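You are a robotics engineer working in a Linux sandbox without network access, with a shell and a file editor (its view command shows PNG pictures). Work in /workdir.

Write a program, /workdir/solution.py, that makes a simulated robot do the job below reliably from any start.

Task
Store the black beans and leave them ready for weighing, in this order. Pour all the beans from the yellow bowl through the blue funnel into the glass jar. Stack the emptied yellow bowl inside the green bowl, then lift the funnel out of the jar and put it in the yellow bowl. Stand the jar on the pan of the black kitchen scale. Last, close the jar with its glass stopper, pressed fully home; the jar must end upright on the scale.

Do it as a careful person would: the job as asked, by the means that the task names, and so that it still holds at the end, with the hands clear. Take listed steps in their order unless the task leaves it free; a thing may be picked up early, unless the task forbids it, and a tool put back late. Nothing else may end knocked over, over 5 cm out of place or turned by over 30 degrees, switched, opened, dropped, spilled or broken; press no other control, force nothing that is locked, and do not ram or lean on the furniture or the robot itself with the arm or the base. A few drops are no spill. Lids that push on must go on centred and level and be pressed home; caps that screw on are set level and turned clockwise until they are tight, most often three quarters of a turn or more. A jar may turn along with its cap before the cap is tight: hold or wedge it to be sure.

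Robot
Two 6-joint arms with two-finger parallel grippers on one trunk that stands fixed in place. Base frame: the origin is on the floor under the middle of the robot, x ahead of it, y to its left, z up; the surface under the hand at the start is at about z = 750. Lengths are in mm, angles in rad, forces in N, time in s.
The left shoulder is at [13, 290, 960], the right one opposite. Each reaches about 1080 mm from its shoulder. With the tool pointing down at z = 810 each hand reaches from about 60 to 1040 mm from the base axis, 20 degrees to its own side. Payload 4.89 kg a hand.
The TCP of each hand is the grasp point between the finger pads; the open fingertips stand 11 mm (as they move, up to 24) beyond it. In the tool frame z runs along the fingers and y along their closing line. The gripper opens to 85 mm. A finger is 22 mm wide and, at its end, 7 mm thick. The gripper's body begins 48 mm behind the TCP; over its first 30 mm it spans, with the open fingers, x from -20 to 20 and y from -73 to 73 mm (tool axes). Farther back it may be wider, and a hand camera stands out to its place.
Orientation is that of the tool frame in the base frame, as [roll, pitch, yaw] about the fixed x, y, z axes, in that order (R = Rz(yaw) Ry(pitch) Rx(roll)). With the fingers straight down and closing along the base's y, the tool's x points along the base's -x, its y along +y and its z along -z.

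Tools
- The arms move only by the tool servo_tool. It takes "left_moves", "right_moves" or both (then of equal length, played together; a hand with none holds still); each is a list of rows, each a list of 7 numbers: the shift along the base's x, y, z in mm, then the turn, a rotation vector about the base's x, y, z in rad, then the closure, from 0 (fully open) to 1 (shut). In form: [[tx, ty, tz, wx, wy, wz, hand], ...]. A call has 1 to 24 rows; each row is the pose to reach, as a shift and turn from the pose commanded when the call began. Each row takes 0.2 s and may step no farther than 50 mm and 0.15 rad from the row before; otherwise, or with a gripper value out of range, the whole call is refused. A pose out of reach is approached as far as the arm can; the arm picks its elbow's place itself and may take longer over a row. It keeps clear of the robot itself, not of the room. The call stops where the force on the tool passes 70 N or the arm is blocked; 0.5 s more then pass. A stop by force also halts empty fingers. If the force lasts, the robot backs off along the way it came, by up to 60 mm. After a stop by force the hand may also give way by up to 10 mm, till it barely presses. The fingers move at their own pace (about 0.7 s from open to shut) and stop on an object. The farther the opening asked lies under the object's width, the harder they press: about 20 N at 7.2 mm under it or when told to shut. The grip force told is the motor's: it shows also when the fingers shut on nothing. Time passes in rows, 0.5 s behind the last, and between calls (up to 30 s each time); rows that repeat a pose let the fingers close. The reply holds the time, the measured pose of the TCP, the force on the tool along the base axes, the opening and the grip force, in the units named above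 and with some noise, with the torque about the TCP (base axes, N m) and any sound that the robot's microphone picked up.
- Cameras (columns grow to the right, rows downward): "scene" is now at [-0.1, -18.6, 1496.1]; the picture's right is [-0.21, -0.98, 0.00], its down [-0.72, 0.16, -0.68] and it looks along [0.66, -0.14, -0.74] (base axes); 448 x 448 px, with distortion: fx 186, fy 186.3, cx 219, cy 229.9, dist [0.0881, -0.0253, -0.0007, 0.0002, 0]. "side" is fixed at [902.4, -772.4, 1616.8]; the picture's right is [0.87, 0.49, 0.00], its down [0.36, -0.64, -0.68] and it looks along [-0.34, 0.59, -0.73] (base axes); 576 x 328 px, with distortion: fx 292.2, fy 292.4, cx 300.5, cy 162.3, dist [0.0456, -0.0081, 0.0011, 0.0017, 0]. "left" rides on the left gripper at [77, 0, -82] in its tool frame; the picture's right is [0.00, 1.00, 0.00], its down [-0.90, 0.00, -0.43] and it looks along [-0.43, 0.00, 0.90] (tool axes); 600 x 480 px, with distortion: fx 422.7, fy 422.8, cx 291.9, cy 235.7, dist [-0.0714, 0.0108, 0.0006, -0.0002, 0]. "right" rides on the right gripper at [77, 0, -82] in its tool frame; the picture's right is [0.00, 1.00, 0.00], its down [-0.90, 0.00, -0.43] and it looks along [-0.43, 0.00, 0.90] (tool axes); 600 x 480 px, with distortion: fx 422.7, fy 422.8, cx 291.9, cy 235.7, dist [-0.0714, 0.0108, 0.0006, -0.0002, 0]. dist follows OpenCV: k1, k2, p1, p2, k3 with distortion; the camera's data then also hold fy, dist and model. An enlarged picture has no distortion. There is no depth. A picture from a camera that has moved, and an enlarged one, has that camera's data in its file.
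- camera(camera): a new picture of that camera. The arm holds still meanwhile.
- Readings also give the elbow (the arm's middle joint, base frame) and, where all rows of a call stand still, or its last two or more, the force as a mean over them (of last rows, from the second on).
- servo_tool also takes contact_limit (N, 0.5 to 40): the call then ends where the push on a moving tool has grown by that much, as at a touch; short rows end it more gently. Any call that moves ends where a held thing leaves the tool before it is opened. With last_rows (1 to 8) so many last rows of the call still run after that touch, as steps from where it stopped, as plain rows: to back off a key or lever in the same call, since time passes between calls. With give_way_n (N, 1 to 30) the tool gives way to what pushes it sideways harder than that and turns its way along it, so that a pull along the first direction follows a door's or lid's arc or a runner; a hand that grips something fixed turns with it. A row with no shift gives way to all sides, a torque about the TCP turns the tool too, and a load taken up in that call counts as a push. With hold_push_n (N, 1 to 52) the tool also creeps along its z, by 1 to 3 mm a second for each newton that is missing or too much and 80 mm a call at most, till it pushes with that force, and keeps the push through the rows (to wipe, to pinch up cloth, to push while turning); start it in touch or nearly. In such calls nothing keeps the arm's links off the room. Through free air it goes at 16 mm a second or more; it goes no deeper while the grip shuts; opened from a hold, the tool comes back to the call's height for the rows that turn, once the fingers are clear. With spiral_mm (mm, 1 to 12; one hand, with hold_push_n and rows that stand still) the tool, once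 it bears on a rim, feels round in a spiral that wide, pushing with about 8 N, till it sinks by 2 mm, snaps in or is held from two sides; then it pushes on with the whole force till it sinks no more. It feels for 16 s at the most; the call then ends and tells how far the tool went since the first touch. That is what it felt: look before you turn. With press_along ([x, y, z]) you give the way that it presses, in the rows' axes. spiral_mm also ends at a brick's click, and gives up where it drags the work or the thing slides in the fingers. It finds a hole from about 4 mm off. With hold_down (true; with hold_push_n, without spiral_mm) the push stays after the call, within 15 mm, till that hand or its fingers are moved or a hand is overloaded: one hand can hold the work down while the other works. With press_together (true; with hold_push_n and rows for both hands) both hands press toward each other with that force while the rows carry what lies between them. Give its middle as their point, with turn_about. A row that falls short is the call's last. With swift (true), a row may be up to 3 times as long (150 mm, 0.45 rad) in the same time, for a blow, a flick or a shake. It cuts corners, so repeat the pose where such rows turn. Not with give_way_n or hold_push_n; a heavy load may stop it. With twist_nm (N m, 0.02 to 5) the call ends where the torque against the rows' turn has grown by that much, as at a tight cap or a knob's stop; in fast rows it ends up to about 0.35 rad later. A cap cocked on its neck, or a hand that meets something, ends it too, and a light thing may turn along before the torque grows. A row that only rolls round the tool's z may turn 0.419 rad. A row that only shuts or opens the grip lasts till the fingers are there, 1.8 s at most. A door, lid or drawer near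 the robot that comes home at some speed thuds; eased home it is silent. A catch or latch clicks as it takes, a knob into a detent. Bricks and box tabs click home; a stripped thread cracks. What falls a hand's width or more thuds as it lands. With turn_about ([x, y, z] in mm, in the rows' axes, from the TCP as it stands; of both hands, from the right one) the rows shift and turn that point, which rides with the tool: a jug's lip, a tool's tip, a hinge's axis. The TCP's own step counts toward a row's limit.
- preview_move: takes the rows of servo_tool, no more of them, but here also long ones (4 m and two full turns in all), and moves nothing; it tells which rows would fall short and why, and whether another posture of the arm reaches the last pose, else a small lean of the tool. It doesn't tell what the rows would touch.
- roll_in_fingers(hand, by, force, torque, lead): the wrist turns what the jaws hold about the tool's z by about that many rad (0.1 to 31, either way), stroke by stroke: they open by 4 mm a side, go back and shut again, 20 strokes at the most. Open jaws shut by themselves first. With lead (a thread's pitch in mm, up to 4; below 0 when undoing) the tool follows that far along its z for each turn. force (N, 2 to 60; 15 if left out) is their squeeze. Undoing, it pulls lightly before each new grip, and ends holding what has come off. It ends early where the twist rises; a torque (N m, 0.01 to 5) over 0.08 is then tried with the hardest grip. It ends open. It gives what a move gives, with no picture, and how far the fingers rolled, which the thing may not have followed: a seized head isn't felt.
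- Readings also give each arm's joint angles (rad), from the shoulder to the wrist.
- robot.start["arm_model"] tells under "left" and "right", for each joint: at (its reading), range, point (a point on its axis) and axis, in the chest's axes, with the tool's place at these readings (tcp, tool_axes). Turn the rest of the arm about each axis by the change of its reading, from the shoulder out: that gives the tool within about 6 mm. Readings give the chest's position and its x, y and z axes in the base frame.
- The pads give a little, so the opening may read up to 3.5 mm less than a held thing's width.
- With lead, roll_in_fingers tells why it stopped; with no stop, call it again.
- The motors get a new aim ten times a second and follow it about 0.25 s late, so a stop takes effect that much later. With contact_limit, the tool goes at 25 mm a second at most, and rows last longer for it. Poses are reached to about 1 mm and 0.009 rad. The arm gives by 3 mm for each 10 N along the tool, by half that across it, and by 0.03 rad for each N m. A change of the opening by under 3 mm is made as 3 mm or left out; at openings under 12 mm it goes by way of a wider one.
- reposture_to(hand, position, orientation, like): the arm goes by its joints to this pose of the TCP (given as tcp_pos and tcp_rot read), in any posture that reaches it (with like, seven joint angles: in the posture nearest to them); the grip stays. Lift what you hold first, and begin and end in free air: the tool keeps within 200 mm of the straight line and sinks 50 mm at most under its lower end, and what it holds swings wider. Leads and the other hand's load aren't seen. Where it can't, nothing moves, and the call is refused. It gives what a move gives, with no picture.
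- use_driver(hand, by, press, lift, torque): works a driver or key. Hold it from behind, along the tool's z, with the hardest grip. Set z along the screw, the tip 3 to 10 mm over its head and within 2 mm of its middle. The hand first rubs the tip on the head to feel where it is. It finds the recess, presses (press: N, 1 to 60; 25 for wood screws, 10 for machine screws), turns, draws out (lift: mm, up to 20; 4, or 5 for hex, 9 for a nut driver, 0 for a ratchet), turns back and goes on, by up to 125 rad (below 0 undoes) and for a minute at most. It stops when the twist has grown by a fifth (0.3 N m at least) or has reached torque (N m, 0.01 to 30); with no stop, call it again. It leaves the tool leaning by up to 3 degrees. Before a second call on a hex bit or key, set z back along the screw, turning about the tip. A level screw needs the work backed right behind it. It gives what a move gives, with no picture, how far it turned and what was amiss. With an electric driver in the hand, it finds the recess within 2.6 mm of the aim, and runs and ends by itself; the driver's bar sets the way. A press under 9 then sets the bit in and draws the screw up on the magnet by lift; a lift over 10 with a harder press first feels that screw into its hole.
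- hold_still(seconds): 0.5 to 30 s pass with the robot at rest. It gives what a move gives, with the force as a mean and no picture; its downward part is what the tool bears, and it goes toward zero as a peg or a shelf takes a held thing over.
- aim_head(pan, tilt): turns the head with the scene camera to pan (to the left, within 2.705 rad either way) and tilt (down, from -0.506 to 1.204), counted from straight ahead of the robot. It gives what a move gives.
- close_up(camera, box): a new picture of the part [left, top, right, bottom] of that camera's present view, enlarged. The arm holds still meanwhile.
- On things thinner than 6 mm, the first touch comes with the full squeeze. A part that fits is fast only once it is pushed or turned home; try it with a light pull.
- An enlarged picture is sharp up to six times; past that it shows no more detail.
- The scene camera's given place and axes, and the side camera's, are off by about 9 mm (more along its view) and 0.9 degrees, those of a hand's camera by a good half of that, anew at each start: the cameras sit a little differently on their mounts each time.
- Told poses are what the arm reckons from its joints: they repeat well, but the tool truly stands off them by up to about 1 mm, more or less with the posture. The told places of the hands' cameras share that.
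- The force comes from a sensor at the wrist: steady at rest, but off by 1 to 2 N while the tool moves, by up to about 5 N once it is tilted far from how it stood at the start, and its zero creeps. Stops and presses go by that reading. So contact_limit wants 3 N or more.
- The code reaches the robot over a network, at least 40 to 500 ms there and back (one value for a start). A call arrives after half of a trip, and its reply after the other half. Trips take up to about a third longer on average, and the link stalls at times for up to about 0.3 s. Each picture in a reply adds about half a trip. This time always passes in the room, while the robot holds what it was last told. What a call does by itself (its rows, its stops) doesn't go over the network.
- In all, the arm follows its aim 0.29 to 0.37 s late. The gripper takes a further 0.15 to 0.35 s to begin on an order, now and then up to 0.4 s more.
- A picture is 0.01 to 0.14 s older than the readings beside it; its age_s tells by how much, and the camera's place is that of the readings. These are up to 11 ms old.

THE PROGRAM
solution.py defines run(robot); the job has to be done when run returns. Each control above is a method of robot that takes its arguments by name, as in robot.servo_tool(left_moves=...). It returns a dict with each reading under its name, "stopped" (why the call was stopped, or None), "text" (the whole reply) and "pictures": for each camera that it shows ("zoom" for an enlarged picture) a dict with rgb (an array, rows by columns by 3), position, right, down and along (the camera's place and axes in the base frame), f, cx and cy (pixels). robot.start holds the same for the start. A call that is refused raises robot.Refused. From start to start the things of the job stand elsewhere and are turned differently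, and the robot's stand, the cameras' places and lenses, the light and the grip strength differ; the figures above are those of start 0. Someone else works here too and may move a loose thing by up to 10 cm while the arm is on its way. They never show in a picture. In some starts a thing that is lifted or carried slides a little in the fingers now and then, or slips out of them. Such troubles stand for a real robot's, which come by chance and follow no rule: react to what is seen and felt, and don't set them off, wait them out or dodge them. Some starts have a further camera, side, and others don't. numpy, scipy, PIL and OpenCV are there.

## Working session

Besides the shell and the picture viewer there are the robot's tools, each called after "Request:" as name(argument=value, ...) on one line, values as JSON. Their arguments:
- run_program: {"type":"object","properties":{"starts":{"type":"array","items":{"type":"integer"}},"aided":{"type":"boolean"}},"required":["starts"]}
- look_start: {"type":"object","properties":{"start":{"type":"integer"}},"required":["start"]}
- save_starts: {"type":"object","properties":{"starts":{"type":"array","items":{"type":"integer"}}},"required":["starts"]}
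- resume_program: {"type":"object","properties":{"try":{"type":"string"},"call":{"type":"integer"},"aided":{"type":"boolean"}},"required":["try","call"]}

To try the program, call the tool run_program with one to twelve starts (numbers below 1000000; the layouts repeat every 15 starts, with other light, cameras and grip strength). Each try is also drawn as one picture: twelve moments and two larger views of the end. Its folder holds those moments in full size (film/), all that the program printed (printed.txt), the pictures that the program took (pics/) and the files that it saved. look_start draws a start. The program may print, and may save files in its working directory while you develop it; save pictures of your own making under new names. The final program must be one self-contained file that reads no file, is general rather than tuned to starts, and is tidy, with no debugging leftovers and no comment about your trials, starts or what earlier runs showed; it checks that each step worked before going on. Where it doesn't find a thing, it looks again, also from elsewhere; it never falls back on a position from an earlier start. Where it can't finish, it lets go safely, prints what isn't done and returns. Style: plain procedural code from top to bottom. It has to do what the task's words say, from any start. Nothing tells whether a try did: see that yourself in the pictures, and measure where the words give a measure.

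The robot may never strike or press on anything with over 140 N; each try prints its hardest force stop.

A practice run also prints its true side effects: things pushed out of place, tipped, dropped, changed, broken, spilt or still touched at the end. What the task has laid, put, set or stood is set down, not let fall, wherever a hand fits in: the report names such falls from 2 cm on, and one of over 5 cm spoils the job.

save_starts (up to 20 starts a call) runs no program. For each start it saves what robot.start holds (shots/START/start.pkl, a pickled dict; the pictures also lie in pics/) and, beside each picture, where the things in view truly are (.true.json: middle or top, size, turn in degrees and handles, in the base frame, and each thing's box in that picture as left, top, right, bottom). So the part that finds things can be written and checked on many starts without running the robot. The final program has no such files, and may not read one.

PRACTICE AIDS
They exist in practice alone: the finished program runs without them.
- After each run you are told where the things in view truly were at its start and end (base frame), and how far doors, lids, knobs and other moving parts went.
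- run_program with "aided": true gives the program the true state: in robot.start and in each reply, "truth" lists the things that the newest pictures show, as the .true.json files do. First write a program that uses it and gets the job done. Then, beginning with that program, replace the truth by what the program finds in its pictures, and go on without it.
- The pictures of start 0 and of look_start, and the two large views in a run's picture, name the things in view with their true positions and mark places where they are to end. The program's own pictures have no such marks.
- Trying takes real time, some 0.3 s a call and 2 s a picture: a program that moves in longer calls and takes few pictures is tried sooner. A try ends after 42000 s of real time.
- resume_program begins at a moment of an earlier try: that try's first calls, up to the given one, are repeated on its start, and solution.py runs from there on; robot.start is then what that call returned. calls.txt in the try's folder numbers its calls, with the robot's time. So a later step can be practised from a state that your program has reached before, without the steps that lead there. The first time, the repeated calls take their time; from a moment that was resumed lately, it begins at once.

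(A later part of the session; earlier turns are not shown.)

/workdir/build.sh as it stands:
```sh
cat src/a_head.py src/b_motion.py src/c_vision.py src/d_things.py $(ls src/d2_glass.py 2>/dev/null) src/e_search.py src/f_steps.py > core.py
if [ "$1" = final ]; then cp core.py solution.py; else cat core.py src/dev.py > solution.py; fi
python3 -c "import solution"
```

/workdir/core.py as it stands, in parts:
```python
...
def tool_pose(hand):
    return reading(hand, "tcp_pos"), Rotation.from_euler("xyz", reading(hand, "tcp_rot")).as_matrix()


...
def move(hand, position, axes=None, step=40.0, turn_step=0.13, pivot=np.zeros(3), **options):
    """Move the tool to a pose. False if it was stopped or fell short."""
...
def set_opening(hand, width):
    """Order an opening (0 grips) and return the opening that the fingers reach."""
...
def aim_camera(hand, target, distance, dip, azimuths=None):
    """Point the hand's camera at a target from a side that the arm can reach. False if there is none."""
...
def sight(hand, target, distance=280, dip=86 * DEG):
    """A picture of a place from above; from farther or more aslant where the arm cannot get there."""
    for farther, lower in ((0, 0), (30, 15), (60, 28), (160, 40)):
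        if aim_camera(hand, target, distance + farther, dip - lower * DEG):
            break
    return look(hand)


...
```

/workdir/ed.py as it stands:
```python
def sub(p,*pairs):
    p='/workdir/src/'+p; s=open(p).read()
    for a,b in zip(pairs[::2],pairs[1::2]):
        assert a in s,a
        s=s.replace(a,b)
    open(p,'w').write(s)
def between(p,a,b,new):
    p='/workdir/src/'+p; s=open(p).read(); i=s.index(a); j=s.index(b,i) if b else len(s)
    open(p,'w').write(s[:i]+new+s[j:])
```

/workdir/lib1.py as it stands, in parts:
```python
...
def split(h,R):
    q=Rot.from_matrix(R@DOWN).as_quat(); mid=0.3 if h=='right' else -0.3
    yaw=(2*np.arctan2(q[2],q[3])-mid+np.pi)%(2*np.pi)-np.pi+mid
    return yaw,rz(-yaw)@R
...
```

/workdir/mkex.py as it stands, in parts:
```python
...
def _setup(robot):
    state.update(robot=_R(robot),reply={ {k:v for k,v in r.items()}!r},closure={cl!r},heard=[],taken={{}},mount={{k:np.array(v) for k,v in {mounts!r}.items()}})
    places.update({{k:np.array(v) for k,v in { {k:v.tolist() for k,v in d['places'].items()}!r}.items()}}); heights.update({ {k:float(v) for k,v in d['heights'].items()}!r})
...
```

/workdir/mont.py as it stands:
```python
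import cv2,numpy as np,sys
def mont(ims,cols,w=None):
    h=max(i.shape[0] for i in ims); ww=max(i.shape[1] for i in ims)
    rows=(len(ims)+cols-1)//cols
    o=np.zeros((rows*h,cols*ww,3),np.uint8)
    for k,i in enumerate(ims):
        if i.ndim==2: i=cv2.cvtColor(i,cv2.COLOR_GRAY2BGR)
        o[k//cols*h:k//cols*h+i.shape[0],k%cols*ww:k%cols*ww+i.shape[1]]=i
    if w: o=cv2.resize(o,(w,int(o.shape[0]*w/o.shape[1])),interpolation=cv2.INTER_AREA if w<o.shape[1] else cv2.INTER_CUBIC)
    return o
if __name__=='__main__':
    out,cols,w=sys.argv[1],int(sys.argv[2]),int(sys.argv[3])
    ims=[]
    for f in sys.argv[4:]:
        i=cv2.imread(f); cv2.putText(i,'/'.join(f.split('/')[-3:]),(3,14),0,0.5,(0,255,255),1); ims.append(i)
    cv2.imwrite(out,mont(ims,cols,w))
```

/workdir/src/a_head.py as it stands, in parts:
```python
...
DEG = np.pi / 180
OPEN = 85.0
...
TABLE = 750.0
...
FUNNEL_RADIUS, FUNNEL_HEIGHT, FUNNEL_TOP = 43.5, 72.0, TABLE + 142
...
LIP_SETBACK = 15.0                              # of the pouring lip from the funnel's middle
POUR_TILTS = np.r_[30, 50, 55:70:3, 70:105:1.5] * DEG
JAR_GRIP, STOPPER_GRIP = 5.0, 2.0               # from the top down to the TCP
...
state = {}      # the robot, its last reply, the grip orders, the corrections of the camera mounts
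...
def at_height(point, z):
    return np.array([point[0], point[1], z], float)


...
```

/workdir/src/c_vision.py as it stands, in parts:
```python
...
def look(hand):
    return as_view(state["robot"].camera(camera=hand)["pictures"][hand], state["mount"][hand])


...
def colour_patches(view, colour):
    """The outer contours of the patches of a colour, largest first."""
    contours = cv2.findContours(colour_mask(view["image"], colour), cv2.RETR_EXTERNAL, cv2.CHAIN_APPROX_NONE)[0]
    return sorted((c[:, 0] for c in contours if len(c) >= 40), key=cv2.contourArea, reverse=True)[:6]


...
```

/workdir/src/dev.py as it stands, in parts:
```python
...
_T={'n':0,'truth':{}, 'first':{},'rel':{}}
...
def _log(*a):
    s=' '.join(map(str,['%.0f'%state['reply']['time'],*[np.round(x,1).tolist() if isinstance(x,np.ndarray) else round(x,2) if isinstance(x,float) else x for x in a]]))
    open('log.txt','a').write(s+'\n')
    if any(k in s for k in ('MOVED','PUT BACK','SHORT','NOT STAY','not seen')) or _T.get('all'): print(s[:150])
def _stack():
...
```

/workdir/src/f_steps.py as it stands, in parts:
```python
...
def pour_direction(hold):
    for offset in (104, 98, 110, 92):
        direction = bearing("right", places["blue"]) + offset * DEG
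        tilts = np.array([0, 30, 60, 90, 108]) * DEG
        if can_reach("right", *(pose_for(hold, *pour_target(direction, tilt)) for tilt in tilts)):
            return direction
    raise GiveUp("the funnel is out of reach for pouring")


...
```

View /workdir/v/a.png

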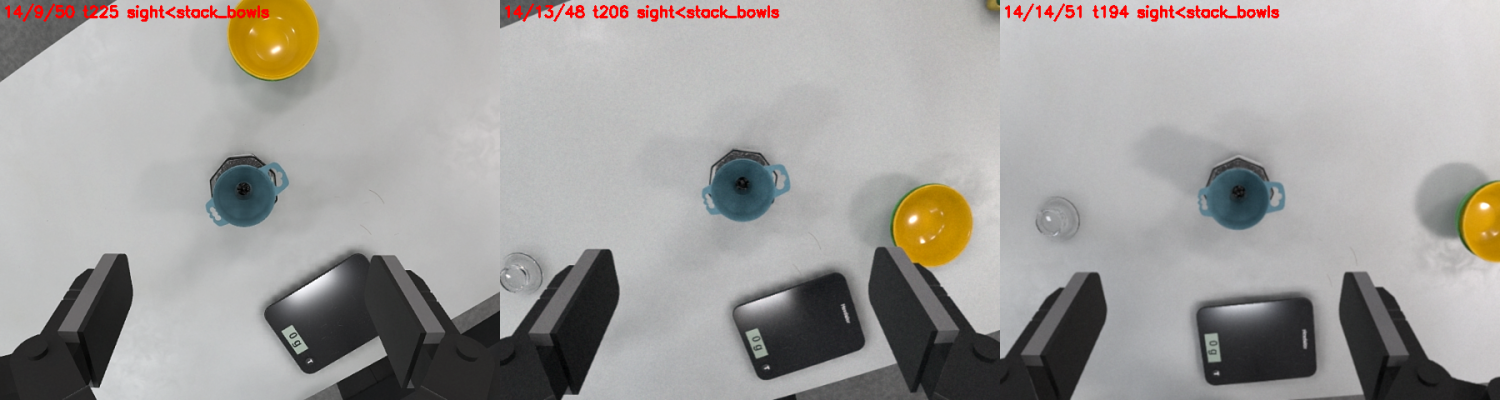

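Request:
run_program(starts=[12,15,16,17,18,19,20,21,22,23,24,25], aided=true)

```text
start 12: the program ran to its end; ended at 370 s after 213 calls; force stops 0; side effects: none; picture: runs/015_start12/film.png
truly, at the start (base frame, mm): bowl middle [581.0, -169.0, 779.0], turned 90.0 degrees; glass jar middle [691.0, -26.0, 806.0], turned 85.0 degrees; green bowl top [795.0, -314.0, 755.0], turned 109.0 degrees; funnel middle [691.0, -30.0, 856.0], turned 90.0 degrees; yellow bowl top [581.0, -169.0, 755.0], turned 90.0 degrees; kitchen scale pan top [388.0, -48.0, 768.0], turned -180.0 degrees
truly, at the end (base frame, mm): bowl middle [795.0, -314.0, 789.0], turned 87.0 degrees; glass jar middle [387.0, -47.0, 824.0], turned 82.0 degrees; green bowl top [795.0, -313.0, 755.0], turned 109.0 degrees; funnel middle [792.0, -316.0, 801.0], turned 86.0 degrees; yellow bowl top [796.0, -315.0, 765.0], turned 87.0 degrees; kitchen scale pan top [388.0, -48.0, 768.0], turned -180.0 degrees
truly, parts that move: kitchen scale tare button slides from 0 (shut) to 2 (open) mm: -0 at the start, -0 to -0 on the way, -0 at the end
real 446 pics 62

start 15: the program ran to its end; ended at 431 s after 283 calls; force stops 0; side effects: none; picture: runs/015_start15/film.png
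truly, at the start (base frame, mm): bowl middle [671.0, -11.0, 779.0], turned 91.0 degrees; glass jar middle [723.0, -169.0, 806.0], turned 85.0 degrees; green bowl top [787.0, -492.0, 755.0], turned 124.0 degrees; funnel middle [723.0, -173.0, 856.0], turned 90.0 degrees; yellow bowl top [671.0, -11.0, 755.0], turned 91.0 degrees; kitchen scale pan top [420.0, -191.0, 768.0], turned -180.0 degrees; bowl middle [787.0, -492.0, 779.0], turned 124.0 degrees
truly, at the end (base frame, mm): bowl middle [786.0, -491.0, 792.0], turned 65.0 degrees; glass jar middle [421.0, -190.0, 824.0], turned 85.0 degrees; green bowl top [788.0, -492.0, 755.0], turned 125.0 degrees; funnel middle [786.0, -497.0, 804.0], turned 88.0 degrees; yellow bowl top [785.0, -491.0, 768.0], turned 65.0 degrees; kitchen scale pan top [420.0, -191.0, 768.0], turned -180.0 degrees; glass stopper middle [421.0, -190.0, 888.0], turned 90.0 degrees
truly, parts that move: kitchen scale tare button slides from 0 (shut) to 2 (open) mm: -0 at the start, -0 to -0 on the way, -0 at the end
real 545 pics 90

start 16: the program ran to its end; ended at 356 s after 226 calls; force stops 0; side effects: none; picture: runs/015_start16/film.png
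truly, at the start (base frame, mm): bowl middle [605.0, 35.0, 779.0], turned 90.0 degrees; glass jar middle [730.0, 24.0, 806.0], turned 85.0 degrees; green bowl top [637.0, -165.0, 755.0], turned 71.0 degrees; funnel middle [730.0, 20.0, 856.0], turned 90.0 degrees; yellow bowl top [605.0, 35.0, 755.0], turned 90.0 degrees; kitchen scale pan top [427.0, 2.0, 768.0], turned 180.0 degrees; bowl middle [637.0, -165.0, 779.0], turned 71.0 degrees
truly, at the end (base frame, mm): bowl middle [635.0, -165.0, 790.0], turned 94.0 degrees; glass jar middle [428.0, 0.0, 824.0], turned 85.0 degrees; green bowl top [637.0, -165.0, 755.0], turned 72.0 degrees; funnel middle [636.0, -168.0, 802.0], turned 87.0 degrees; yellow bowl top [633.0, -165.0, 766.0], turned 94.0 degrees; kitchen scale pan top [427.0, 2.0, 768.0], turned -180.0 degrees
truly, parts that move: kitchen scale tare button slides from 0 (shut) to 2 (open) mm: -0 at the start, -0 to -0 on the way, -0 at the end
real 445 pics 67

start 17: the program ran to its end; ended at 347 s after 212 calls; force stops 0; side effects: none; picture: runs/015_start17/film.png
truly, at the start (base frame, mm): bowl middle [632.0, 78.0, 779.0], turned 145.0 degrees; glass jar middle [673.0, -151.0, 806.0], turned 85.0 degrees; green bowl top [563.0, -353.0, 755.0], turned 135.0 degrees; funnel middle [673.0, -155.0, 856.0], turned 90.0 degrees; yellow bowl top [632.0, 78.0, 755.0], turned 145.0 degrees; kitchen scale pan top [370.0, -173.0, 768.0], turned -180.0 degrees; bowl middle [563.0, -353.0, 779.0], turned 135.0 degrees; kitchen scale middle [370.0, -155.0, 759.0], turned -180.0 degrees; glass stopper middle [648.0, 263.0, 772.0], turned 90.0 degrees
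truly, at the end (base frame, mm): bowl middle [563.0, -353.0, 788.0], turned 158.0 degrees; glass jar middle [372.0, -174.0, 824.0], turned 84.0 degrees; green bowl top [563.0, -353.0, 755.0], turned 135.0 degrees; funnel middle [559.0, -357.0, 800.0], turned 84.0 degrees; yellow bowl top [563.0, -353.0, 764.0], turned 158.0 degrees; kitchen scale pan top [370.0, -173.0, 768.0], turned -180.0 degrees; glass stopper middle [372.0, -174.0, 888.0], turned 90.0 degrees; bowl middle [563.0, -353.0, 779.0], turned 135.0 degrees
truly, parts that move: kitchen scale tare button slides from 0 (shut) to 2 (open) mm: -0 at the start, -0 to -0 on the way, -0 at the end
real 438 pics 63

start 18: the program ran to its end; ended at 478 s after 234 calls; force stops 0; side effects: none; picture: runs/015_start18/film.png
truly, at the start (base frame, mm): bowl middle [598.0, -86.0, 779.0], turned 90.0 degrees; glass jar middle [723.0, -97.0, 806.0], turned 85.0 degrees; green bowl top [595.0, -360.0, 755.0], turned -10.0 degrees; funnel middle [723.0, -101.0, 856.0], turned 90.0 degrees; yellow bowl top [598.0, -86.0, 755.0], turned 90.0 degrees; kitchen scale pan top [420.0, -119.0, 768.0], turned 180.0 degrees; glass stopper middle [698.0, 263.0, 772.0], turned 90.0 degrees
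truly, at the end (base frame, mm): bowl middle [593.0, -359.0, 792.0], turned 66.0 degrees; glass jar middle [421.0, -121.0, 824.0], turned 81.0 degrees; green bowl top [595.0, -360.0, 755.0], turned -10.0 degrees; funnel middle [593.0, -364.0, 804.0], turned 90.0 degrees; yellow bowl top [592.0, -359.0, 768.0], turned 66.0 degrees; kitchen scale pan top [420.0, -119.0, 768.0], turned -180.0 degrees; glass stopper middle [421.0, -121.0, 888.0], turned 90.0 degrees; bowl middle [595.0, -360.0, 779.0], turned -10.0 degrees
truly, parts that move: kitchen scale tare button slides from 0 (shut) to 2 (open) mm: -0 at the start, -0 to -0 on the way, -0 at the end
real 535 pics 70

start 19: the program ran to its end; ended at 428 s after 229 calls; force stops 0; side effects: none; picture: runs/015_start19/film.png
truly, at the start (base frame, mm): bowl middle [608.0, -15.0, 779.0], turned 90.0 degrees; glass jar middle [733.0, -26.0, 806.0], turned 85.0 degrees; green bowl top [760.0, -188.0, 755.0], turned 2.0 degrees; funnel middle [733.0, -30.0, 856.0], turned 90.0 degrees; yellow bowl top [608.0, -15.0, 755.0], turned 90.0 degrees; kitchen scale pan top [430.0, -48.0, 768.0], turned 180.0 degrees; kitchen scale tare button middle [375.0, 56.0, 769.0], slid to -0.0 (shut 0.0, open 2.0)
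truly, at the end (base frame, mm): bowl middle [758.0, -188.0, 792.0], turned 83.0 degrees; glass jar middle [431.0, -45.0, 824.0], turned 85.0 degrees; green bowl top [760.0, -188.0, 755.0], turned 2.0 degrees; funnel middle [759.0, -190.0, 804.0], turned 88.0 degrees; yellow bowl top [757.0, -188.0, 768.0], turned 83.0 degrees; kitchen scale pan top [430.0, -48.0, 768.0], turned -180.0 degrees
truly, parts that move: kitchen scale tare button slides from 0 (shut) to 2 (open) mm: -0 at the start, -0 to -0 on the way, -0 at the end
real 508 pics 67

start 20: the program ran to its end; ended at 427 s after 250 calls; force stops 0; side effects: none; picture: runs/015_start20/film.png
truly, at the start (base frame, mm): bowl middle [648.0, -153.0, 779.0], turned 90.0 degrees; glass jar middle [773.0, -164.0, 806.0], turned 85.0 degrees; green bowl top [609.0, -497.0, 755.0], turned -103.0 degrees; funnel middle [773.0, -168.0, 856.0], turned 90.0 degrees; yellow bowl top [648.0, -153.0, 755.0], turned 90.0 degrees; kitchen scale pan top [470.0, -186.0, 768.0], turned -180.0 degrees
truly, at the end (base frame, mm): bowl middle [609.0, -496.0, 788.0], turned 31.0 degrees; glass jar middle [471.0, -186.0, 824.0], turned 86.0 degrees; green bowl top [609.0, -496.0, 755.0], turned -104.0 degrees; funnel middle [606.0, -502.0, 800.0], turned 92.0 degrees; yellow bowl top [609.0, -496.0, 764.0], turned 31.0 degrees; kitchen scale pan top [470.0, -186.0, 768.0], turned -180.0 degrees; glass stopper middle [471.0, -186.0, 888.0], turned 90.0 degrees; bowl middle [609.0, -496.0, 779.0], turned -104.0 degrees
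truly, parts that move: kitchen scale tare button slides from 0 (shut) to 2 (open) mm: -0 at the start, -0 to -0 on the way, -0 at the end
real 507 pics 73

start 21: the program ran to its end; ended at 368 s after 219 calls; force stops 0; side effects: none; picture: runs/015_start21/film.png
truly, at the start (base frame, mm): bowl middle [695.0, 0.0, 779.0], turned 2.0 degrees; glass jar middle [723.0, -207.0, 806.0], turned 85.0 degrees; green bowl top [897.0, -431.0, 755.0], turned 32.0 degrees; funnel middle [723.0, -211.0, 856.0], turned 90.0 degrees; yellow bowl top [695.0, 0.0, 755.0], turned 2.0 degrees; kitchen scale pan top [420.0, -229.0, 768.0], turned -180.0 degrees; kitchen scale middle [420.0, -211.0, 759.0], turned -180.0 degrees
truly, at the end (base frame, mm): bowl middle [894.0, -430.0, 792.0], turned -8.0 degrees; glass jar middle [418.0, -229.0, 824.0], turned 85.0 degrees; green bowl top [897.0, -431.0, 755.0], turned 32.0 degrees; funnel middle [896.0, -436.0, 804.0], turned 84.0 degrees; yellow bowl top [892.0, -430.0, 768.0], turned -8.0 degrees; kitchen scale pan top [420.0, -229.0, 768.0], turned -180.0 degrees; glass stopper middle [418.0, -229.0, 888.0], turned 90.0 degrees; kitchen scale middle [420.0, -211.0, 759.0], turned -180.0 degrees
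truly, parts that move: kitchen scale tare button slides from 0 (shut) to 2 (open) mm: -0 at the start, -0 to -0 on the way, -0 at the end
real 448 pics 65

start 22: the program ran to its end; ended at 541 s after 292 calls; force stops 0; side effects: none; picture: runs/015_start22/film.png
truly, at the start (base frame, mm): bowl middle [715.0, 49.0, 779.0], turned 115.0 degrees; glass jar middle [723.0, -163.0, 806.0], turned 85.0 degrees; green bowl top [663.0, -446.0, 755.0], turned -14.0 degrees; funnel middle [723.0, -167.0, 856.0], turned 90.0 degrees; yellow bowl top [715.0, 49.0, 755.0], turned 115.0 degrees; kitchen scale pan top [420.0, -185.0, 768.0], turned -180.0 degrees; kitchen scale middle [420.0, -167.0, 759.0], turned -180.0 degrees; bowl middle [663.0, -446.0, 779.0], turned -14.0 degrees
truly, at the end (base frame, mm): bowl middle [660.0, -446.0, 792.0], turned 103.0 degrees; glass jar middle [419.0, -185.0, 824.0], turned 86.0 degrees; green bowl top [663.0, -446.0, 755.0], turned -14.0 degrees; funnel middle [662.0, -451.0, 804.0], turned 91.0 degrees; yellow bowl top [658.0, -445.0, 768.0], turned 103.0 degrees; kitchen scale pan top [420.0, -185.0, 768.0], turned -180.0 degrees; glass stopper middle [419.0, -185.0, 888.0], turned 90.0 degrees
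truly, parts that move: kitchen scale tare button slides from 0 (shut) to 2 (open) mm: -0 at the start, -0 to -0 on the way, -0 at the end
real 635 pics 93

start 23: the program ran to its end; ended at 461 s after 311 calls; force stops 0; side effects: none; picture: runs/015_start23/film.png
truly, at the start (base frame, mm): bowl middle [784.0, 45.0, 779.0], turned 25.0 degrees; glass jar middle [773.0, -125.0, 806.0], turned 85.0 degrees; green bowl top [834.0, -301.0, 755.0], turned 95.0 degrees; funnel middle [773.0, -129.0, 856.0], turned 90.0 degrees; yellow bowl top [784.0, 45.0, 755.0], turned 25.0 degrees; kitchen scale pan top [470.0, -147.0, 768.0], turned -180.0 degrees; kitchen scale tare button middle [415.0, -43.0, 769.0], slid to -0.0 (shut 0.0, open 2.0)
truly, at the end (base frame, mm): bowl middle [831.0, -301.0, 790.0], turned 28.0 degrees; glass jar middle [471.0, -148.0, 824.0], turned 85.0 degrees; green bowl top [834.0, -301.0, 755.0], turned 95.0 degrees; funnel middle [832.0, -306.0, 802.0], turned 88.0 degrees; yellow bowl top [828.0, -300.0, 767.0], turned 28.0 degrees; kitchen scale pan top [470.0, -147.0, 768.0], turned -180.0 degrees; glass stopper middle [471.0, -148.0, 888.0], turned 90.0 degrees
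truly, parts that move: kitchen scale tare button slides from 0 (shut) to 2 (open) mm: -0 at the start, -0 to -0 on the way, -0 at the end
real 572 pics 97

start 24: the program ran to its end; ended at 436 s after 225 calls; force stops 0; side effects: none; picture: runs/015_start24/film.png
truly, at the start (base frame, mm): bowl middle [548.0, -17.0, 779.0], turned 90.0 degrees; glass jar middle [673.0, -28.0, 806.0], turned 85.0 degrees; green bowl top [846.0, -194.0, 755.0], turned -156.0 degrees; funnel middle [673.0, -32.0, 856.0], turned 90.0 degrees; yellow bowl top [548.0, -17.0, 755.0], turned 90.0 degrees; kitchen scale pan top [370.0, -50.0, 768.0], turned -180.0 degrees
truly, at the end (base frame, mm): bowl middle [843.0, -194.0, 793.0], turned 78.0 degrees; glass jar middle [373.0, -51.0, 824.0], turned 86.0 degrees; green bowl top [846.0, -194.0, 755.0], turned -156.0 degrees; funnel middle [845.0, -199.0, 805.0], turned 88.0 degrees; yellow bowl top [840.0, -193.0, 769.0], turned 78.0 degrees; kitchen scale pan top [370.0, -50.0, 768.0], turned -180.0 degrees
truly, parts that move: kitchen scale tare button slides from 0 (shut) to 2 (open) mm: -0 at the start, -0 to -0 on the way, -0 at the end
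real 516 pics 66

start 25: the program ran to its end; ended at 412 s after 232 calls; force stops 0; side effects: none; picture: runs/015_start25/film.png
truly, at the start (base frame, mm): bowl middle [598.0, -38.0, 779.0], turned 90.0 degrees; glass jar middle [723.0, -49.0, 806.0], turned 85.0 degrees; green bowl top [705.0, -395.0, 755.0], turned 87.0 degrees; funnel middle [723.0, -53.0, 856.0], turned 90.0 degrees; yellow bowl top [598.0, -38.0, 755.0], turned 90.0 degrees; kitchen scale pan top [420.0, -71.0, 768.0], turned -180.0 degrees; glass stopper middle [698.0, 313.0, 772.0], turned 90.0 degrees; kitchen scale tare button middle [365.0, 33.0, 769.0], slid to -0.0 (shut 0.0, open 2.0)
truly, at the end (base frame, mm): bowl middle [703.0, -396.0, 789.0], turned 65.0 degrees; glass jar middle [421.0, -70.0, 824.0], turned 86.0 degrees; green bowl top [705.0, -395.0, 755.0], turned 88.0 degrees; funnel middle [704.0, -396.0, 802.0], turned 92.0 degrees; yellow bowl top [702.0, -396.0, 765.0], turned 65.0 degrees; kitchen scale pan top [420.0, -71.0, 768.0], turned -180.0 degrees; glass stopper middle [421.0, -70.0, 888.0], turned 90.0 degrees
truly, parts that move: kitchen scale tare button slides from 0 (shut) to 2 (open) mm: -0 at the start, -0 to -0 on the way, -0 at the end
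353 MOVED v62 glass stopper [698.0, 313.0, 772.0] -> [732.0, 312.0, 772.0] tilt 0 sight<locate:stopper<grip_glass:stopper<close_jar
real 496 pics 65
```

```bash
cd /workdir && cat > summ.py <<'E'
import sys,glob,re
for d in sorted(glob.glob(f'runs/{int(sys.argv[1]):03d}_start*'),key=lambda s:int(s.split('start')[1])):
    L=open(d+'/log.txt').read().split('\n'); g=lambda k:[l for l in L if k in l]
    inh=[(l.split()[0],l.split()[3] if 'glass' not in l else l.split()[4],re.search(r'\[.*?\]',l).group(0)) for l in g('INHAND')]
    print(d[5:],'mount',[re.search(r'agree.*',l).group(0)[6:] for l in g('mount')],'beans',[l.split()[2]+l.split()[-1][0] for l in g('beans_seen')],'nested',[l.split()[-1][0] for l in g('nested')],'spill',[l.split()[-1] for l in g('spill view')],
      'grips',[l.split()[-1] for l in g('grip ')],'snap',[l.split()[2] for l in g('snap')],'spiral',len(g('servo  10')))
    if len(inh)>4: print('     ',' '.join(f'{t}:{n}{v}' for t,n,v in inh))
    for l in L:
        if ('stopped' in l or 'heard' in l) and not re.search('TOUCH.*(lower_into_yellow|lower_onto_scale|seat_stopper)',l) and 'snap' not in l: print('     ',l[:200])
E
python3 summ.py 15; grep -h "locate" runs/015*/log.txt | python3 -c "
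import sys,re,collections,numpy as np
D=collections.defaultdict(list)
for l in sys.stdin:
    m=re.search(r'v\d+ (\w+) (\w+) .*err \[(.*)\]',l)
    if m: D[m.group(1),m.group(2)].append(eval(m.group(3)))
for k,v in D.items(): v=np.array(v); print(k,len(v),v.mean(0).round(1),v.std(0).round(1),np.abs(v).max(0))"
```

```text
015_start12 mount ['0.88 12', '0.84 14'] beans ['v44F'] nested ['T'] spill ['v50'] grips ['5.6', '5.2', '80.8', '80.0', '50.8', '50.8'] snap ['30'] spiral 0
      100:yellow[40.7, -44.3, 67.0] 119:yellow[38.7, -45.5, 65.9] 170:yellow[37.0, -46.5, 67.0] 241:funnel[-3.4, 35.6, 46.9] 289:jar[0.2, -0.2, 54.1] 344:stopper[-0.4, -0.2, 20.3]
015_start15 mount ['0.97 11', '0.94 11'] beans ['v44T', 'v69F'] nested ['T'] spill ['v75'] grips ['5.2', '5.2', '80.8', '80.8', '50.8', '50.8'] snap ['30'] spiral 0
      92:yellow[40.5, -43.2, 62.6] 132:yellow[39.2, -44.7, 63.7] 293:funnel[-4.9, 36.1, 47.2] 338:jar[0.5, -0.5, 52.5] 406:stopper[-0.5, 0.5, 20.7]
015_start16 mount ['0.92 17', '0.92 16'] beans ['v47F'] nested ['T'] spill ['v53'] grips ['5.7', '5.2', '80.9', '80.9', '50.7', '50.7'] snap ['15'] spiral 0
      107:yellow[39.6, -43.5, 63.5] 149:yellow[38.0, -45.0, 63.5] 232:funnel[4.0, -35.4, 47.3] 276:jar[0.7, -0.3, 53.1] 334:stopper[0.3, -0.2, 20.6]
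015_start17 mount ['0.94 9', '0.93 10'] beans ['v45F'] nested ['T'] spill ['v51'] grips ['5.2', '5.2', '80.3', '80.3', '50.8', '50.8'] snap ['15'] spiral 0
      96:yellow[38.0, -43.6, 63.5] 126:yellow[35.6, -43.9, 64.3] 228:funnel[-3.7, 35.6, 47.7] 271:jar[0.1, -0.1, 53.6] 325:stopper[-0.4, 0.4, 20.7]
015_start18 mount ['0.89 15', '0.91 15'] beans ['v49F'] nested ['T'] spill ['v55'] grips ['4.8', '5.3', '80.7', '80.0', '50.8', '50.8'] snap ['15'] spiral 0
      139:yellow[39.2, -43.9, 63.4] 165:yellow[36.1, -44.2, 66.6] 180:yellow[32.9, -43.9, 68.6] 315:funnel[-3.2, 35.7, 47.1] 368:jar[0.4, 0.7, 55.2] 451:stopper[-0.2, 0.1, 21.0]
015_start19 mount ['0.94 15', '0.9 15'] beans ['v47F'] nested ['T'] spill ['v53'] grips ['4.8', '5.3', '80.9', '80.9', '50.9', '50.9'] snap ['15'] spiral 0
      123:yellow[39.9, -42.9, 62.9] 146:yellow[38.2, -42.6, 64.7] 160:yellow[36.8, -44.0, 65.9] 175:yellow[35.1, -43.7, 68.3] 226:yellow[31.7, -43.9, 70.9] 280:funnel[-4.8, 36.9, 47.4] 334:jar[-1.1, 0.0, 52.8] 403:stopper[-0.8, -1.0, 22.3]
015_start20 mount ['0.96 12', '0.9 14'] beans ['v46F'] nested ['T'] spill ['v52'] grips ['5.6', '5.3', '80.8', '80.8', '50.8', '50.8'] snap ['30'] spiral 0
      111:yellow[39.1, -45.6, 63.5] 115:yellow[38.7, -45.3, 66.0] 197:yellow[36.5, -46.9, 68.6] 248:funnel[-4.8, 36.6, 47.8] 315:jar[-1.1, -0.3, 52.3] 401:stopper[0.9, 0.4, 19.7]
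015_start21 mount ['0.96 5', '0.86 10'] beans ['v45F'] nested ['T'] spill ['v51'] grips ['5.2', '5.2', '80.8', '80.8', '50.8', '50.8'] snap ['30'] spiral 0
      100:yellow[39.0, -44.4, 62.8] 184:yellow[37.1, -45.1, 65.6] 235:funnel[-3.4, 35.8, 46.7] 283:jar[-0.9, 0.1, 52.1] 342:stopper[-0.5, -0.2, 20.9]
015_start22 mount ['0.96 7', '0.98 8'] beans ['v47T', 'v72F'] nested ['T'] spill ['v78'] grips ['4.8', '5.1', '80.8', '80.8', '50.9', '50.9'] snap ['30'] spiral 0
      125:yellow[40.5, -44.4, 63.7] 170:yellow[38.9, -46.0, 62.4] 379:funnel[-4.4, 35.9, 47.4] 436:jar[-1.2, 0.1, 52.7] 512:stopper[-0.2, -1.0, 20.7]
015_start23 mount ['0.97 11', '0.98 9'] beans ['v46T', 'v71F'] nested ['T'] spill ['v77'] grips ['5.7', '5.2', '80.9', '80.9', '50.7', '50.7'] snap ['30'] spiral 0
      111:yellow[39.1, -44.1, 64.2] 228:yellow[37.3, -45.5, 64.0] 302:funnel[-4.6, 35.8, 46.1] 359:jar[-2.0, -0.4, 52.9] 436:stopper[0.0, -0.6, 20.4]
015_start24 mount ['0.92 11', '0.97 13'] beans ['v46F'] nested ['T'] spill ['v52'] grips ['4.3', '5.2', '80.9', '80.9', '50.8', '50.8'] snap ['30'] spiral 0
      125:yellow[39.3, -43.3, 62.5] 156:yellow[38.0, -42.7, 64.4] 286:funnel[-4.4, 35.1, 47.0] 340:jar[1.1, -0.0, 53.3] 408:stopper[0.3, -0.4, 20.2]
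015_start25 mount ['0.9 13', '0.88 13'] beans ['v44F'] nested ['T'] spill ['v50'] grips ['4.9', '4.9', '80.9', '80.9', '50.9', '50.9', '50.9', '50.9'] snap ['30'] spiral 0
      101:yellow[36.3, -44.3, 70.0] 192:yellow[31.2, -43.7, 74.3] 246:funnel[-3.7, 36.4, 50.1] 293:jar[-1.1, 0.2, 52.9] 386:stopper[-0.5, -0.4, 20.7]
      347 servo stopped in row 14 (left hand): the held thing left the tool  ['heard: thud'] [698.3, 312.4, 954.8] [-0.3, -0.5, -0.3] w 38.0 move<close_jar
('left', 'yellow') 12 [ 0.4 -1.1] [3.5 2.3] [6.2 7.2]
('right', 'yellow') 24 [ 0.1 -0.8] [2.3 2.4] [6.7 7.8]
('right', 'green') 12 [ 0.1 -0.1] [0.7 0.8] [1.1 1.6]
('right', 'blue') 24 [ 0.1 -0. ] [0.9 0.8] [2.  1.5]
('right', 'scale') 12 [ 0.2 -0.4] [1.3 1.2] [2. 2.]
('right', 'jar') 12 [0.3 0.5] [1.2 1.3] [2.3 2.1]
('left', 'stopper') 13 [-0.1 -0.1] [1.4 1. ] [2.4 1.8]
```

```bash
cd /workdir && python3 dv.py 15 3 1650 15/44 22/47 23/46 15/42 22/45 23/44 && cp v/a.png v/b.png && python3 dv.py 15 4 1800 12/50 15/75 16/53 17/51 18/55 19/53 20/52 21/51 22/78 23/77 24/52 25/50; tail -22 runs/015_start25/log.txt | cut -c1-200
```

```text
281 grip right 80.9
293 INHAND v59 glass jar [-1.1, 0.2, 52.9] tilt 0
302 servo stopped in row 9 (right hand): TOUCH  [] [420.5, -70.3, 876.6] [-1.2, -0.1, -3.4] w 80.9 move<lower_onto_scale<move_jar
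310 grip right 80.9
310 crosswise right True [420.1, -70.0, 876.6]
325 PUT v60 glass jar [420.0, -70.0, 824.0] tilt 0
325 locate v60 left stopper [700.4, 313.7, 794.0] err [2.4, 0.7]
335 grip left 50.9
343 grip left 50.9
343 crosswise left True [698.5, 312.2, 792.5]
347 servo stopped in row 14 (left hand): the held thing left the tool  ['heard: thud'] [698.3, 312.4, 954.8] [-0.3, -0.5, -0.3] w 38.0 move<close_jar
353 MOVED v62 glass stopper [698.0, 313.0, 772.0] -> [732.0, 312.0, 772.0] tilt 0 sight<locate:stopper<grip_glass:stopper<close_jar
358 locate v63 left stopper [732.9, 311.0, 794.0] err [0.9, -1.0]
370 grip left 50.9
378 grip left 50.9
378 crosswise left True [732.4, 311.9, 792.9]
386 INHAND v65 glass stopper [-0.5, -0.4, 20.7] tilt 0
390 load 1.6
395 servo stopped in row 14 (left hand): TOUCH  [] [421.0, -70.3, 910.5] [-0.9, -0.2, 0.6] w 50.9 move<seat_stopper<close_jar
398 servo  15 [] [421.0, -70.5, 910.3] [-2.6, -0.4, 13.4] w 50.9 press<seat_stopper<close_jar
401 servo  30 ['heard: snap'] [420.7, -70.2, 909.1] [-5.7, 5.5, 29.8] w 50.9 press<seat_stopper<close_jar
403 servo  2 [] [420.8, -70.0, 909.1] [-0.9, 0.3, 0.1] w 50.9 press<seat_stopper<close_jar
```

View /workdir/v/b.png

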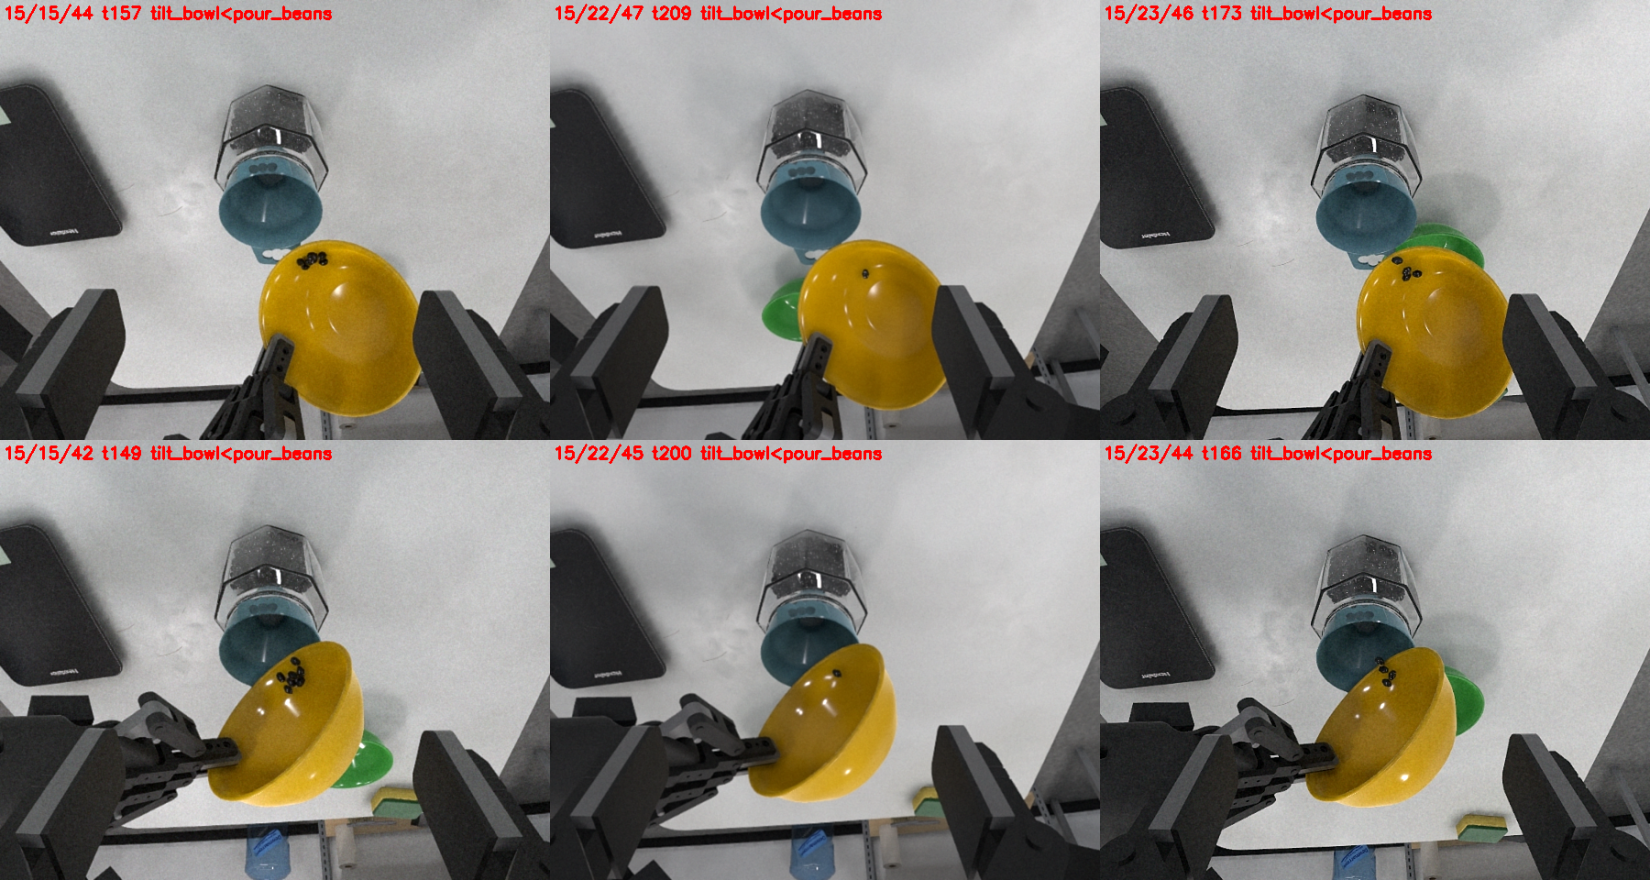

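View /workdir/v/a.png

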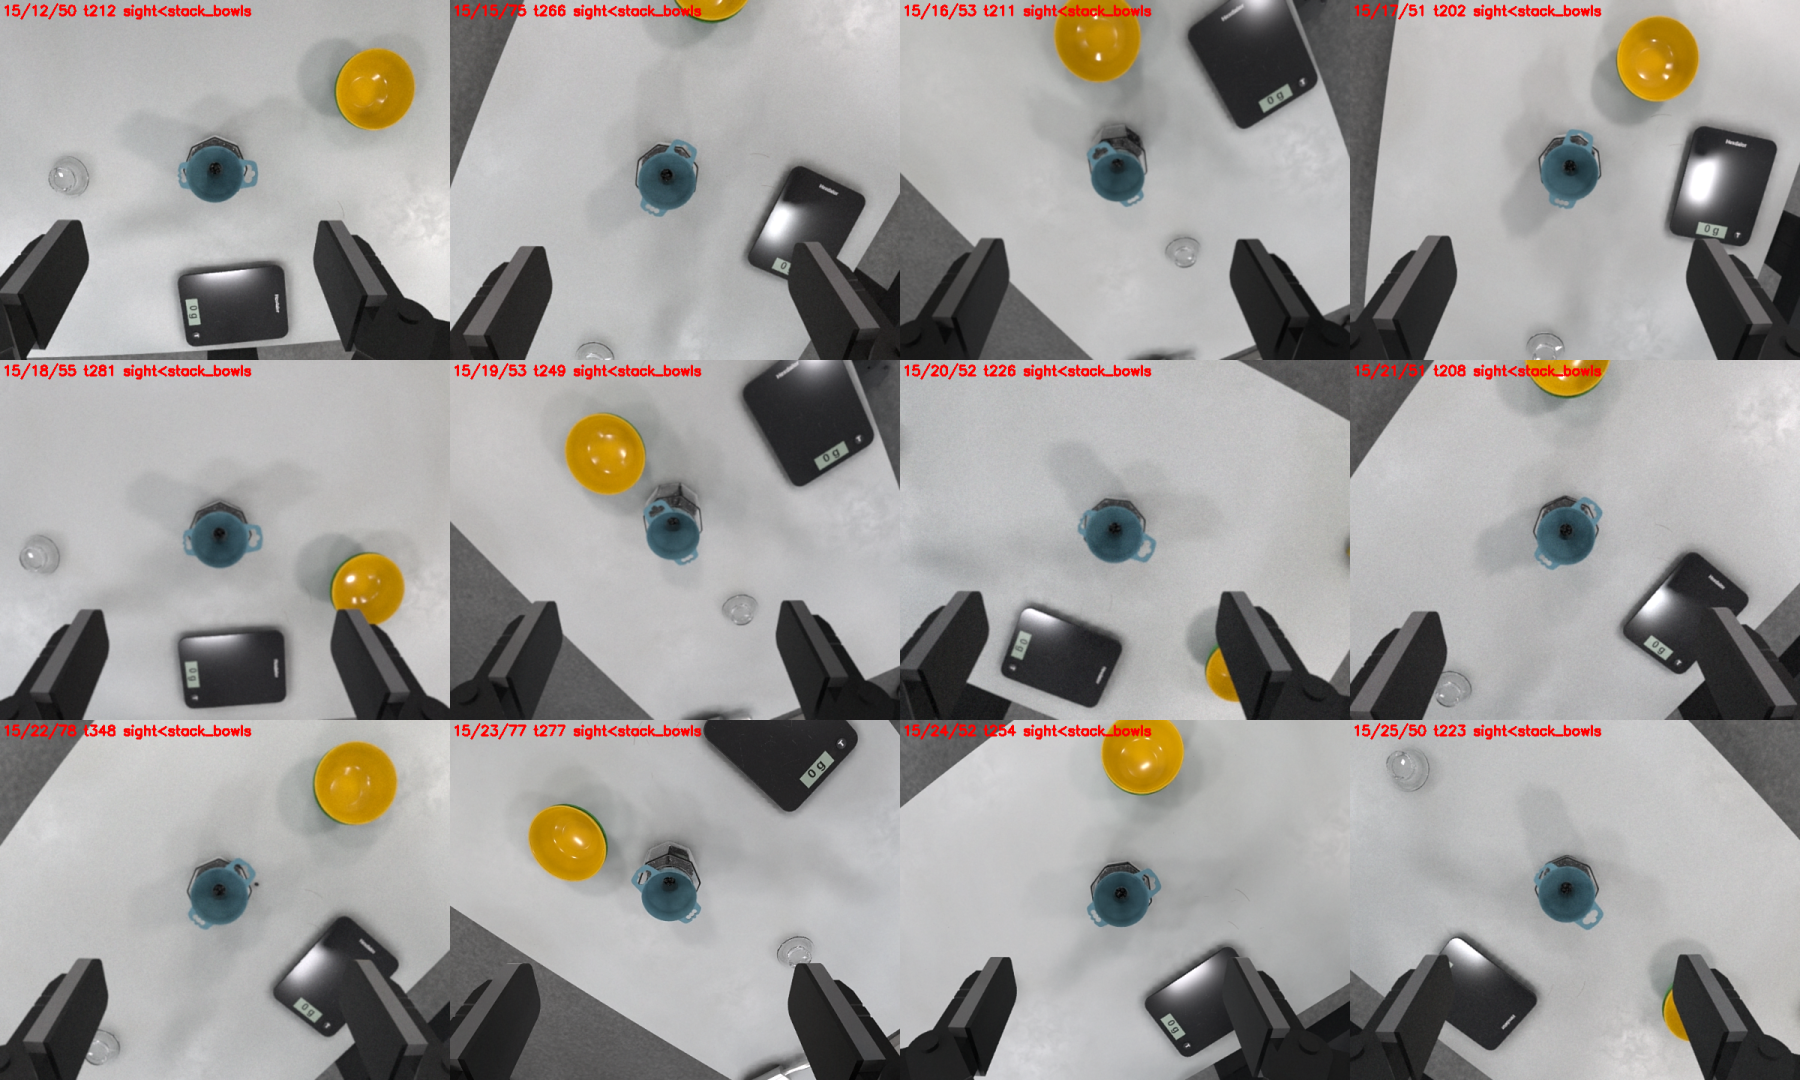

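```bash
cd /workdir && python3 - <<'E'
from ed import *
sub('a_head.py','70:105:1.5]','70:100:1.5, 100:113:2.5]')
sub('f_steps.py','np.array([0, 30, 60, 90, 108]) * DEG','np.array([0, 30, 60, 90, 114]) * DEG')
E
sh build.sh; grep -n "funnel\|blue" runs/015_start12/log.txt | cut -c1-150
cat > ex2.py <<'E'
def run(robot):
    _setup(robot); _T['all']=1
    p,R=tool_pose('right')
    move('right',at_height(p,FUNNEL_TOP+67))
    spot=np.array([690,-190,FUNNEL_TOP+67.])
    move('right',spot+[-40,0,0]); set_opening('right',26); state['robot'].hold_still(seconds=3); set_opening('right',OPEN)
    for dip,az in ((86,0),(50,0),(50,90)):
        v=sight('right',at_height(spot,TABLE+30),450) if dip==86 else None
        if v is not None:
            c=colour_patches(v,'blue'); print(_T['truth']['funnel']); tgt=np.array(_T['truth']['funnel']['centre']); sight('right',tgt,240)
        else:
            aim_camera('right',tgt,240,dip*DEG,np.array([az,az+20,az+180])*DEG); look('right')
E
python3 mkex.py 15 12 54 ex2.py
```

```text
6:68 locate v16 right blue [692.2, -26.6, 892.0] err [1.2, -0.6]
21:214 locate v51 right blue [692.1, -27.0, 892.0] err [1.1, -1.0]
23:241 INHAND v54 funnel [-3.4, 35.6, 46.9] tilt 2
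24:246 servo stopped in row 12 (right hand): TOUCH  [] [754.1, -310.2, 844.3] [0.1, 0.2, 0.9] w 5.2 move<carry<lower_into_yellow<move_funnel
25:256 PUT v55 funnel [792.0, -316.0, 801.0] tilt 2
26:256 funnel_in_bowl v55 -> True
resume call ['149', '241.5', 's', 'camera']
```

Request:
resume_program(try="015_start12", call=149, aided=true)

```text
start 12: the program ran to its end; ended at 273 s after 19 calls; force stops 0; side effects: funnel tipped; funnel was dropped, not set down; picture: runs/016_start12/film.png
truly, at the start (base frame, mm): bowl middle [581.0, -169.0, 779.0], turned 90.0 degrees; glass jar middle [691.0, -26.0, 806.0], turned 85.0 degrees; green bowl top [795.0, -314.0, 755.0], turned 109.0 degrees; funnel middle [691.0, -30.0, 856.0], turned 90.0 degrees; yellow bowl top [581.0, -169.0, 755.0], turned 90.0 degrees; kitchen scale pan top [388.0, -48.0, 768.0], turned -180.0 degrees
truly, at the end (base frame, mm): bowl middle [796.0, -315.0, 788.0], turned 87.0 degrees; glass jar middle [690.0, -26.0, 806.0], turned 85.0 degrees; green bowl top [796.0, -314.0, 755.0], turned 110.0 degrees; funnel middle [848.0, -153.0, 777.0], turned -104.0 degrees; yellow bowl top [796.0, -315.0, 764.0], turned 87.0 degrees; kitchen scale pan top [388.0, -48.0, 768.0], turned -180.0 degrees; bowl middle [796.0, -314.0, 779.0], turned 110.0 degrees
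truly, parts that move: kitchen scale tare button slides from 0 (shut) to 2 (open) mm: -0 at the start, -0 to -0 on the way, -0 at the end
246 servo   ['heard: thud'] [650.3, -189.8, 959.0] [0.1, -0.1, 0.3] w 26.0 set_opening
{'name': 'funnel', 'centre': [848.0, -153.0, 777.0], 'size': [121.0, 87.0, 72.0], 'yaw': -104.0, 'tilt': 61, 'foot_top_z': [699.0, 854.0]}
```

```bash
cd /workdir && python3 dv.py 16 2 1300 12/1 2 3 4
```

```text
(no output)
```

View /workdir/v/a.png

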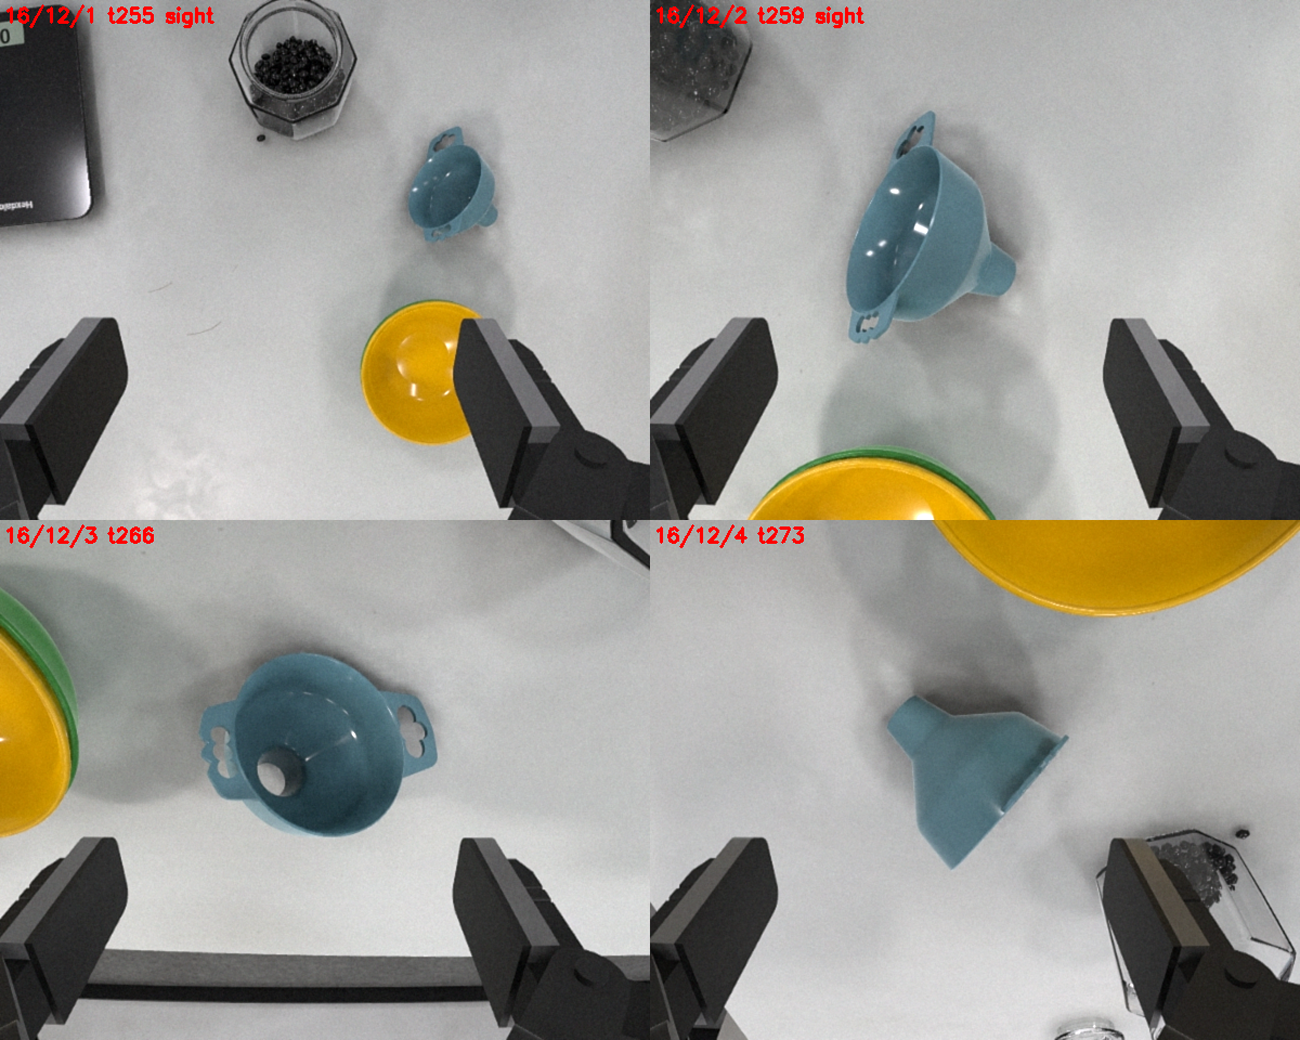

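```bash
cd /workdir && sed -i "s/('MOVED','PUT BACK','SHORT','NOT STAY','not seen')/('MOVED','PUT BACK','SHORT','NOT STAY','not seen','left the tool','thud')/" src/dev.py && sh build.sh
```

```text
(no output)
```

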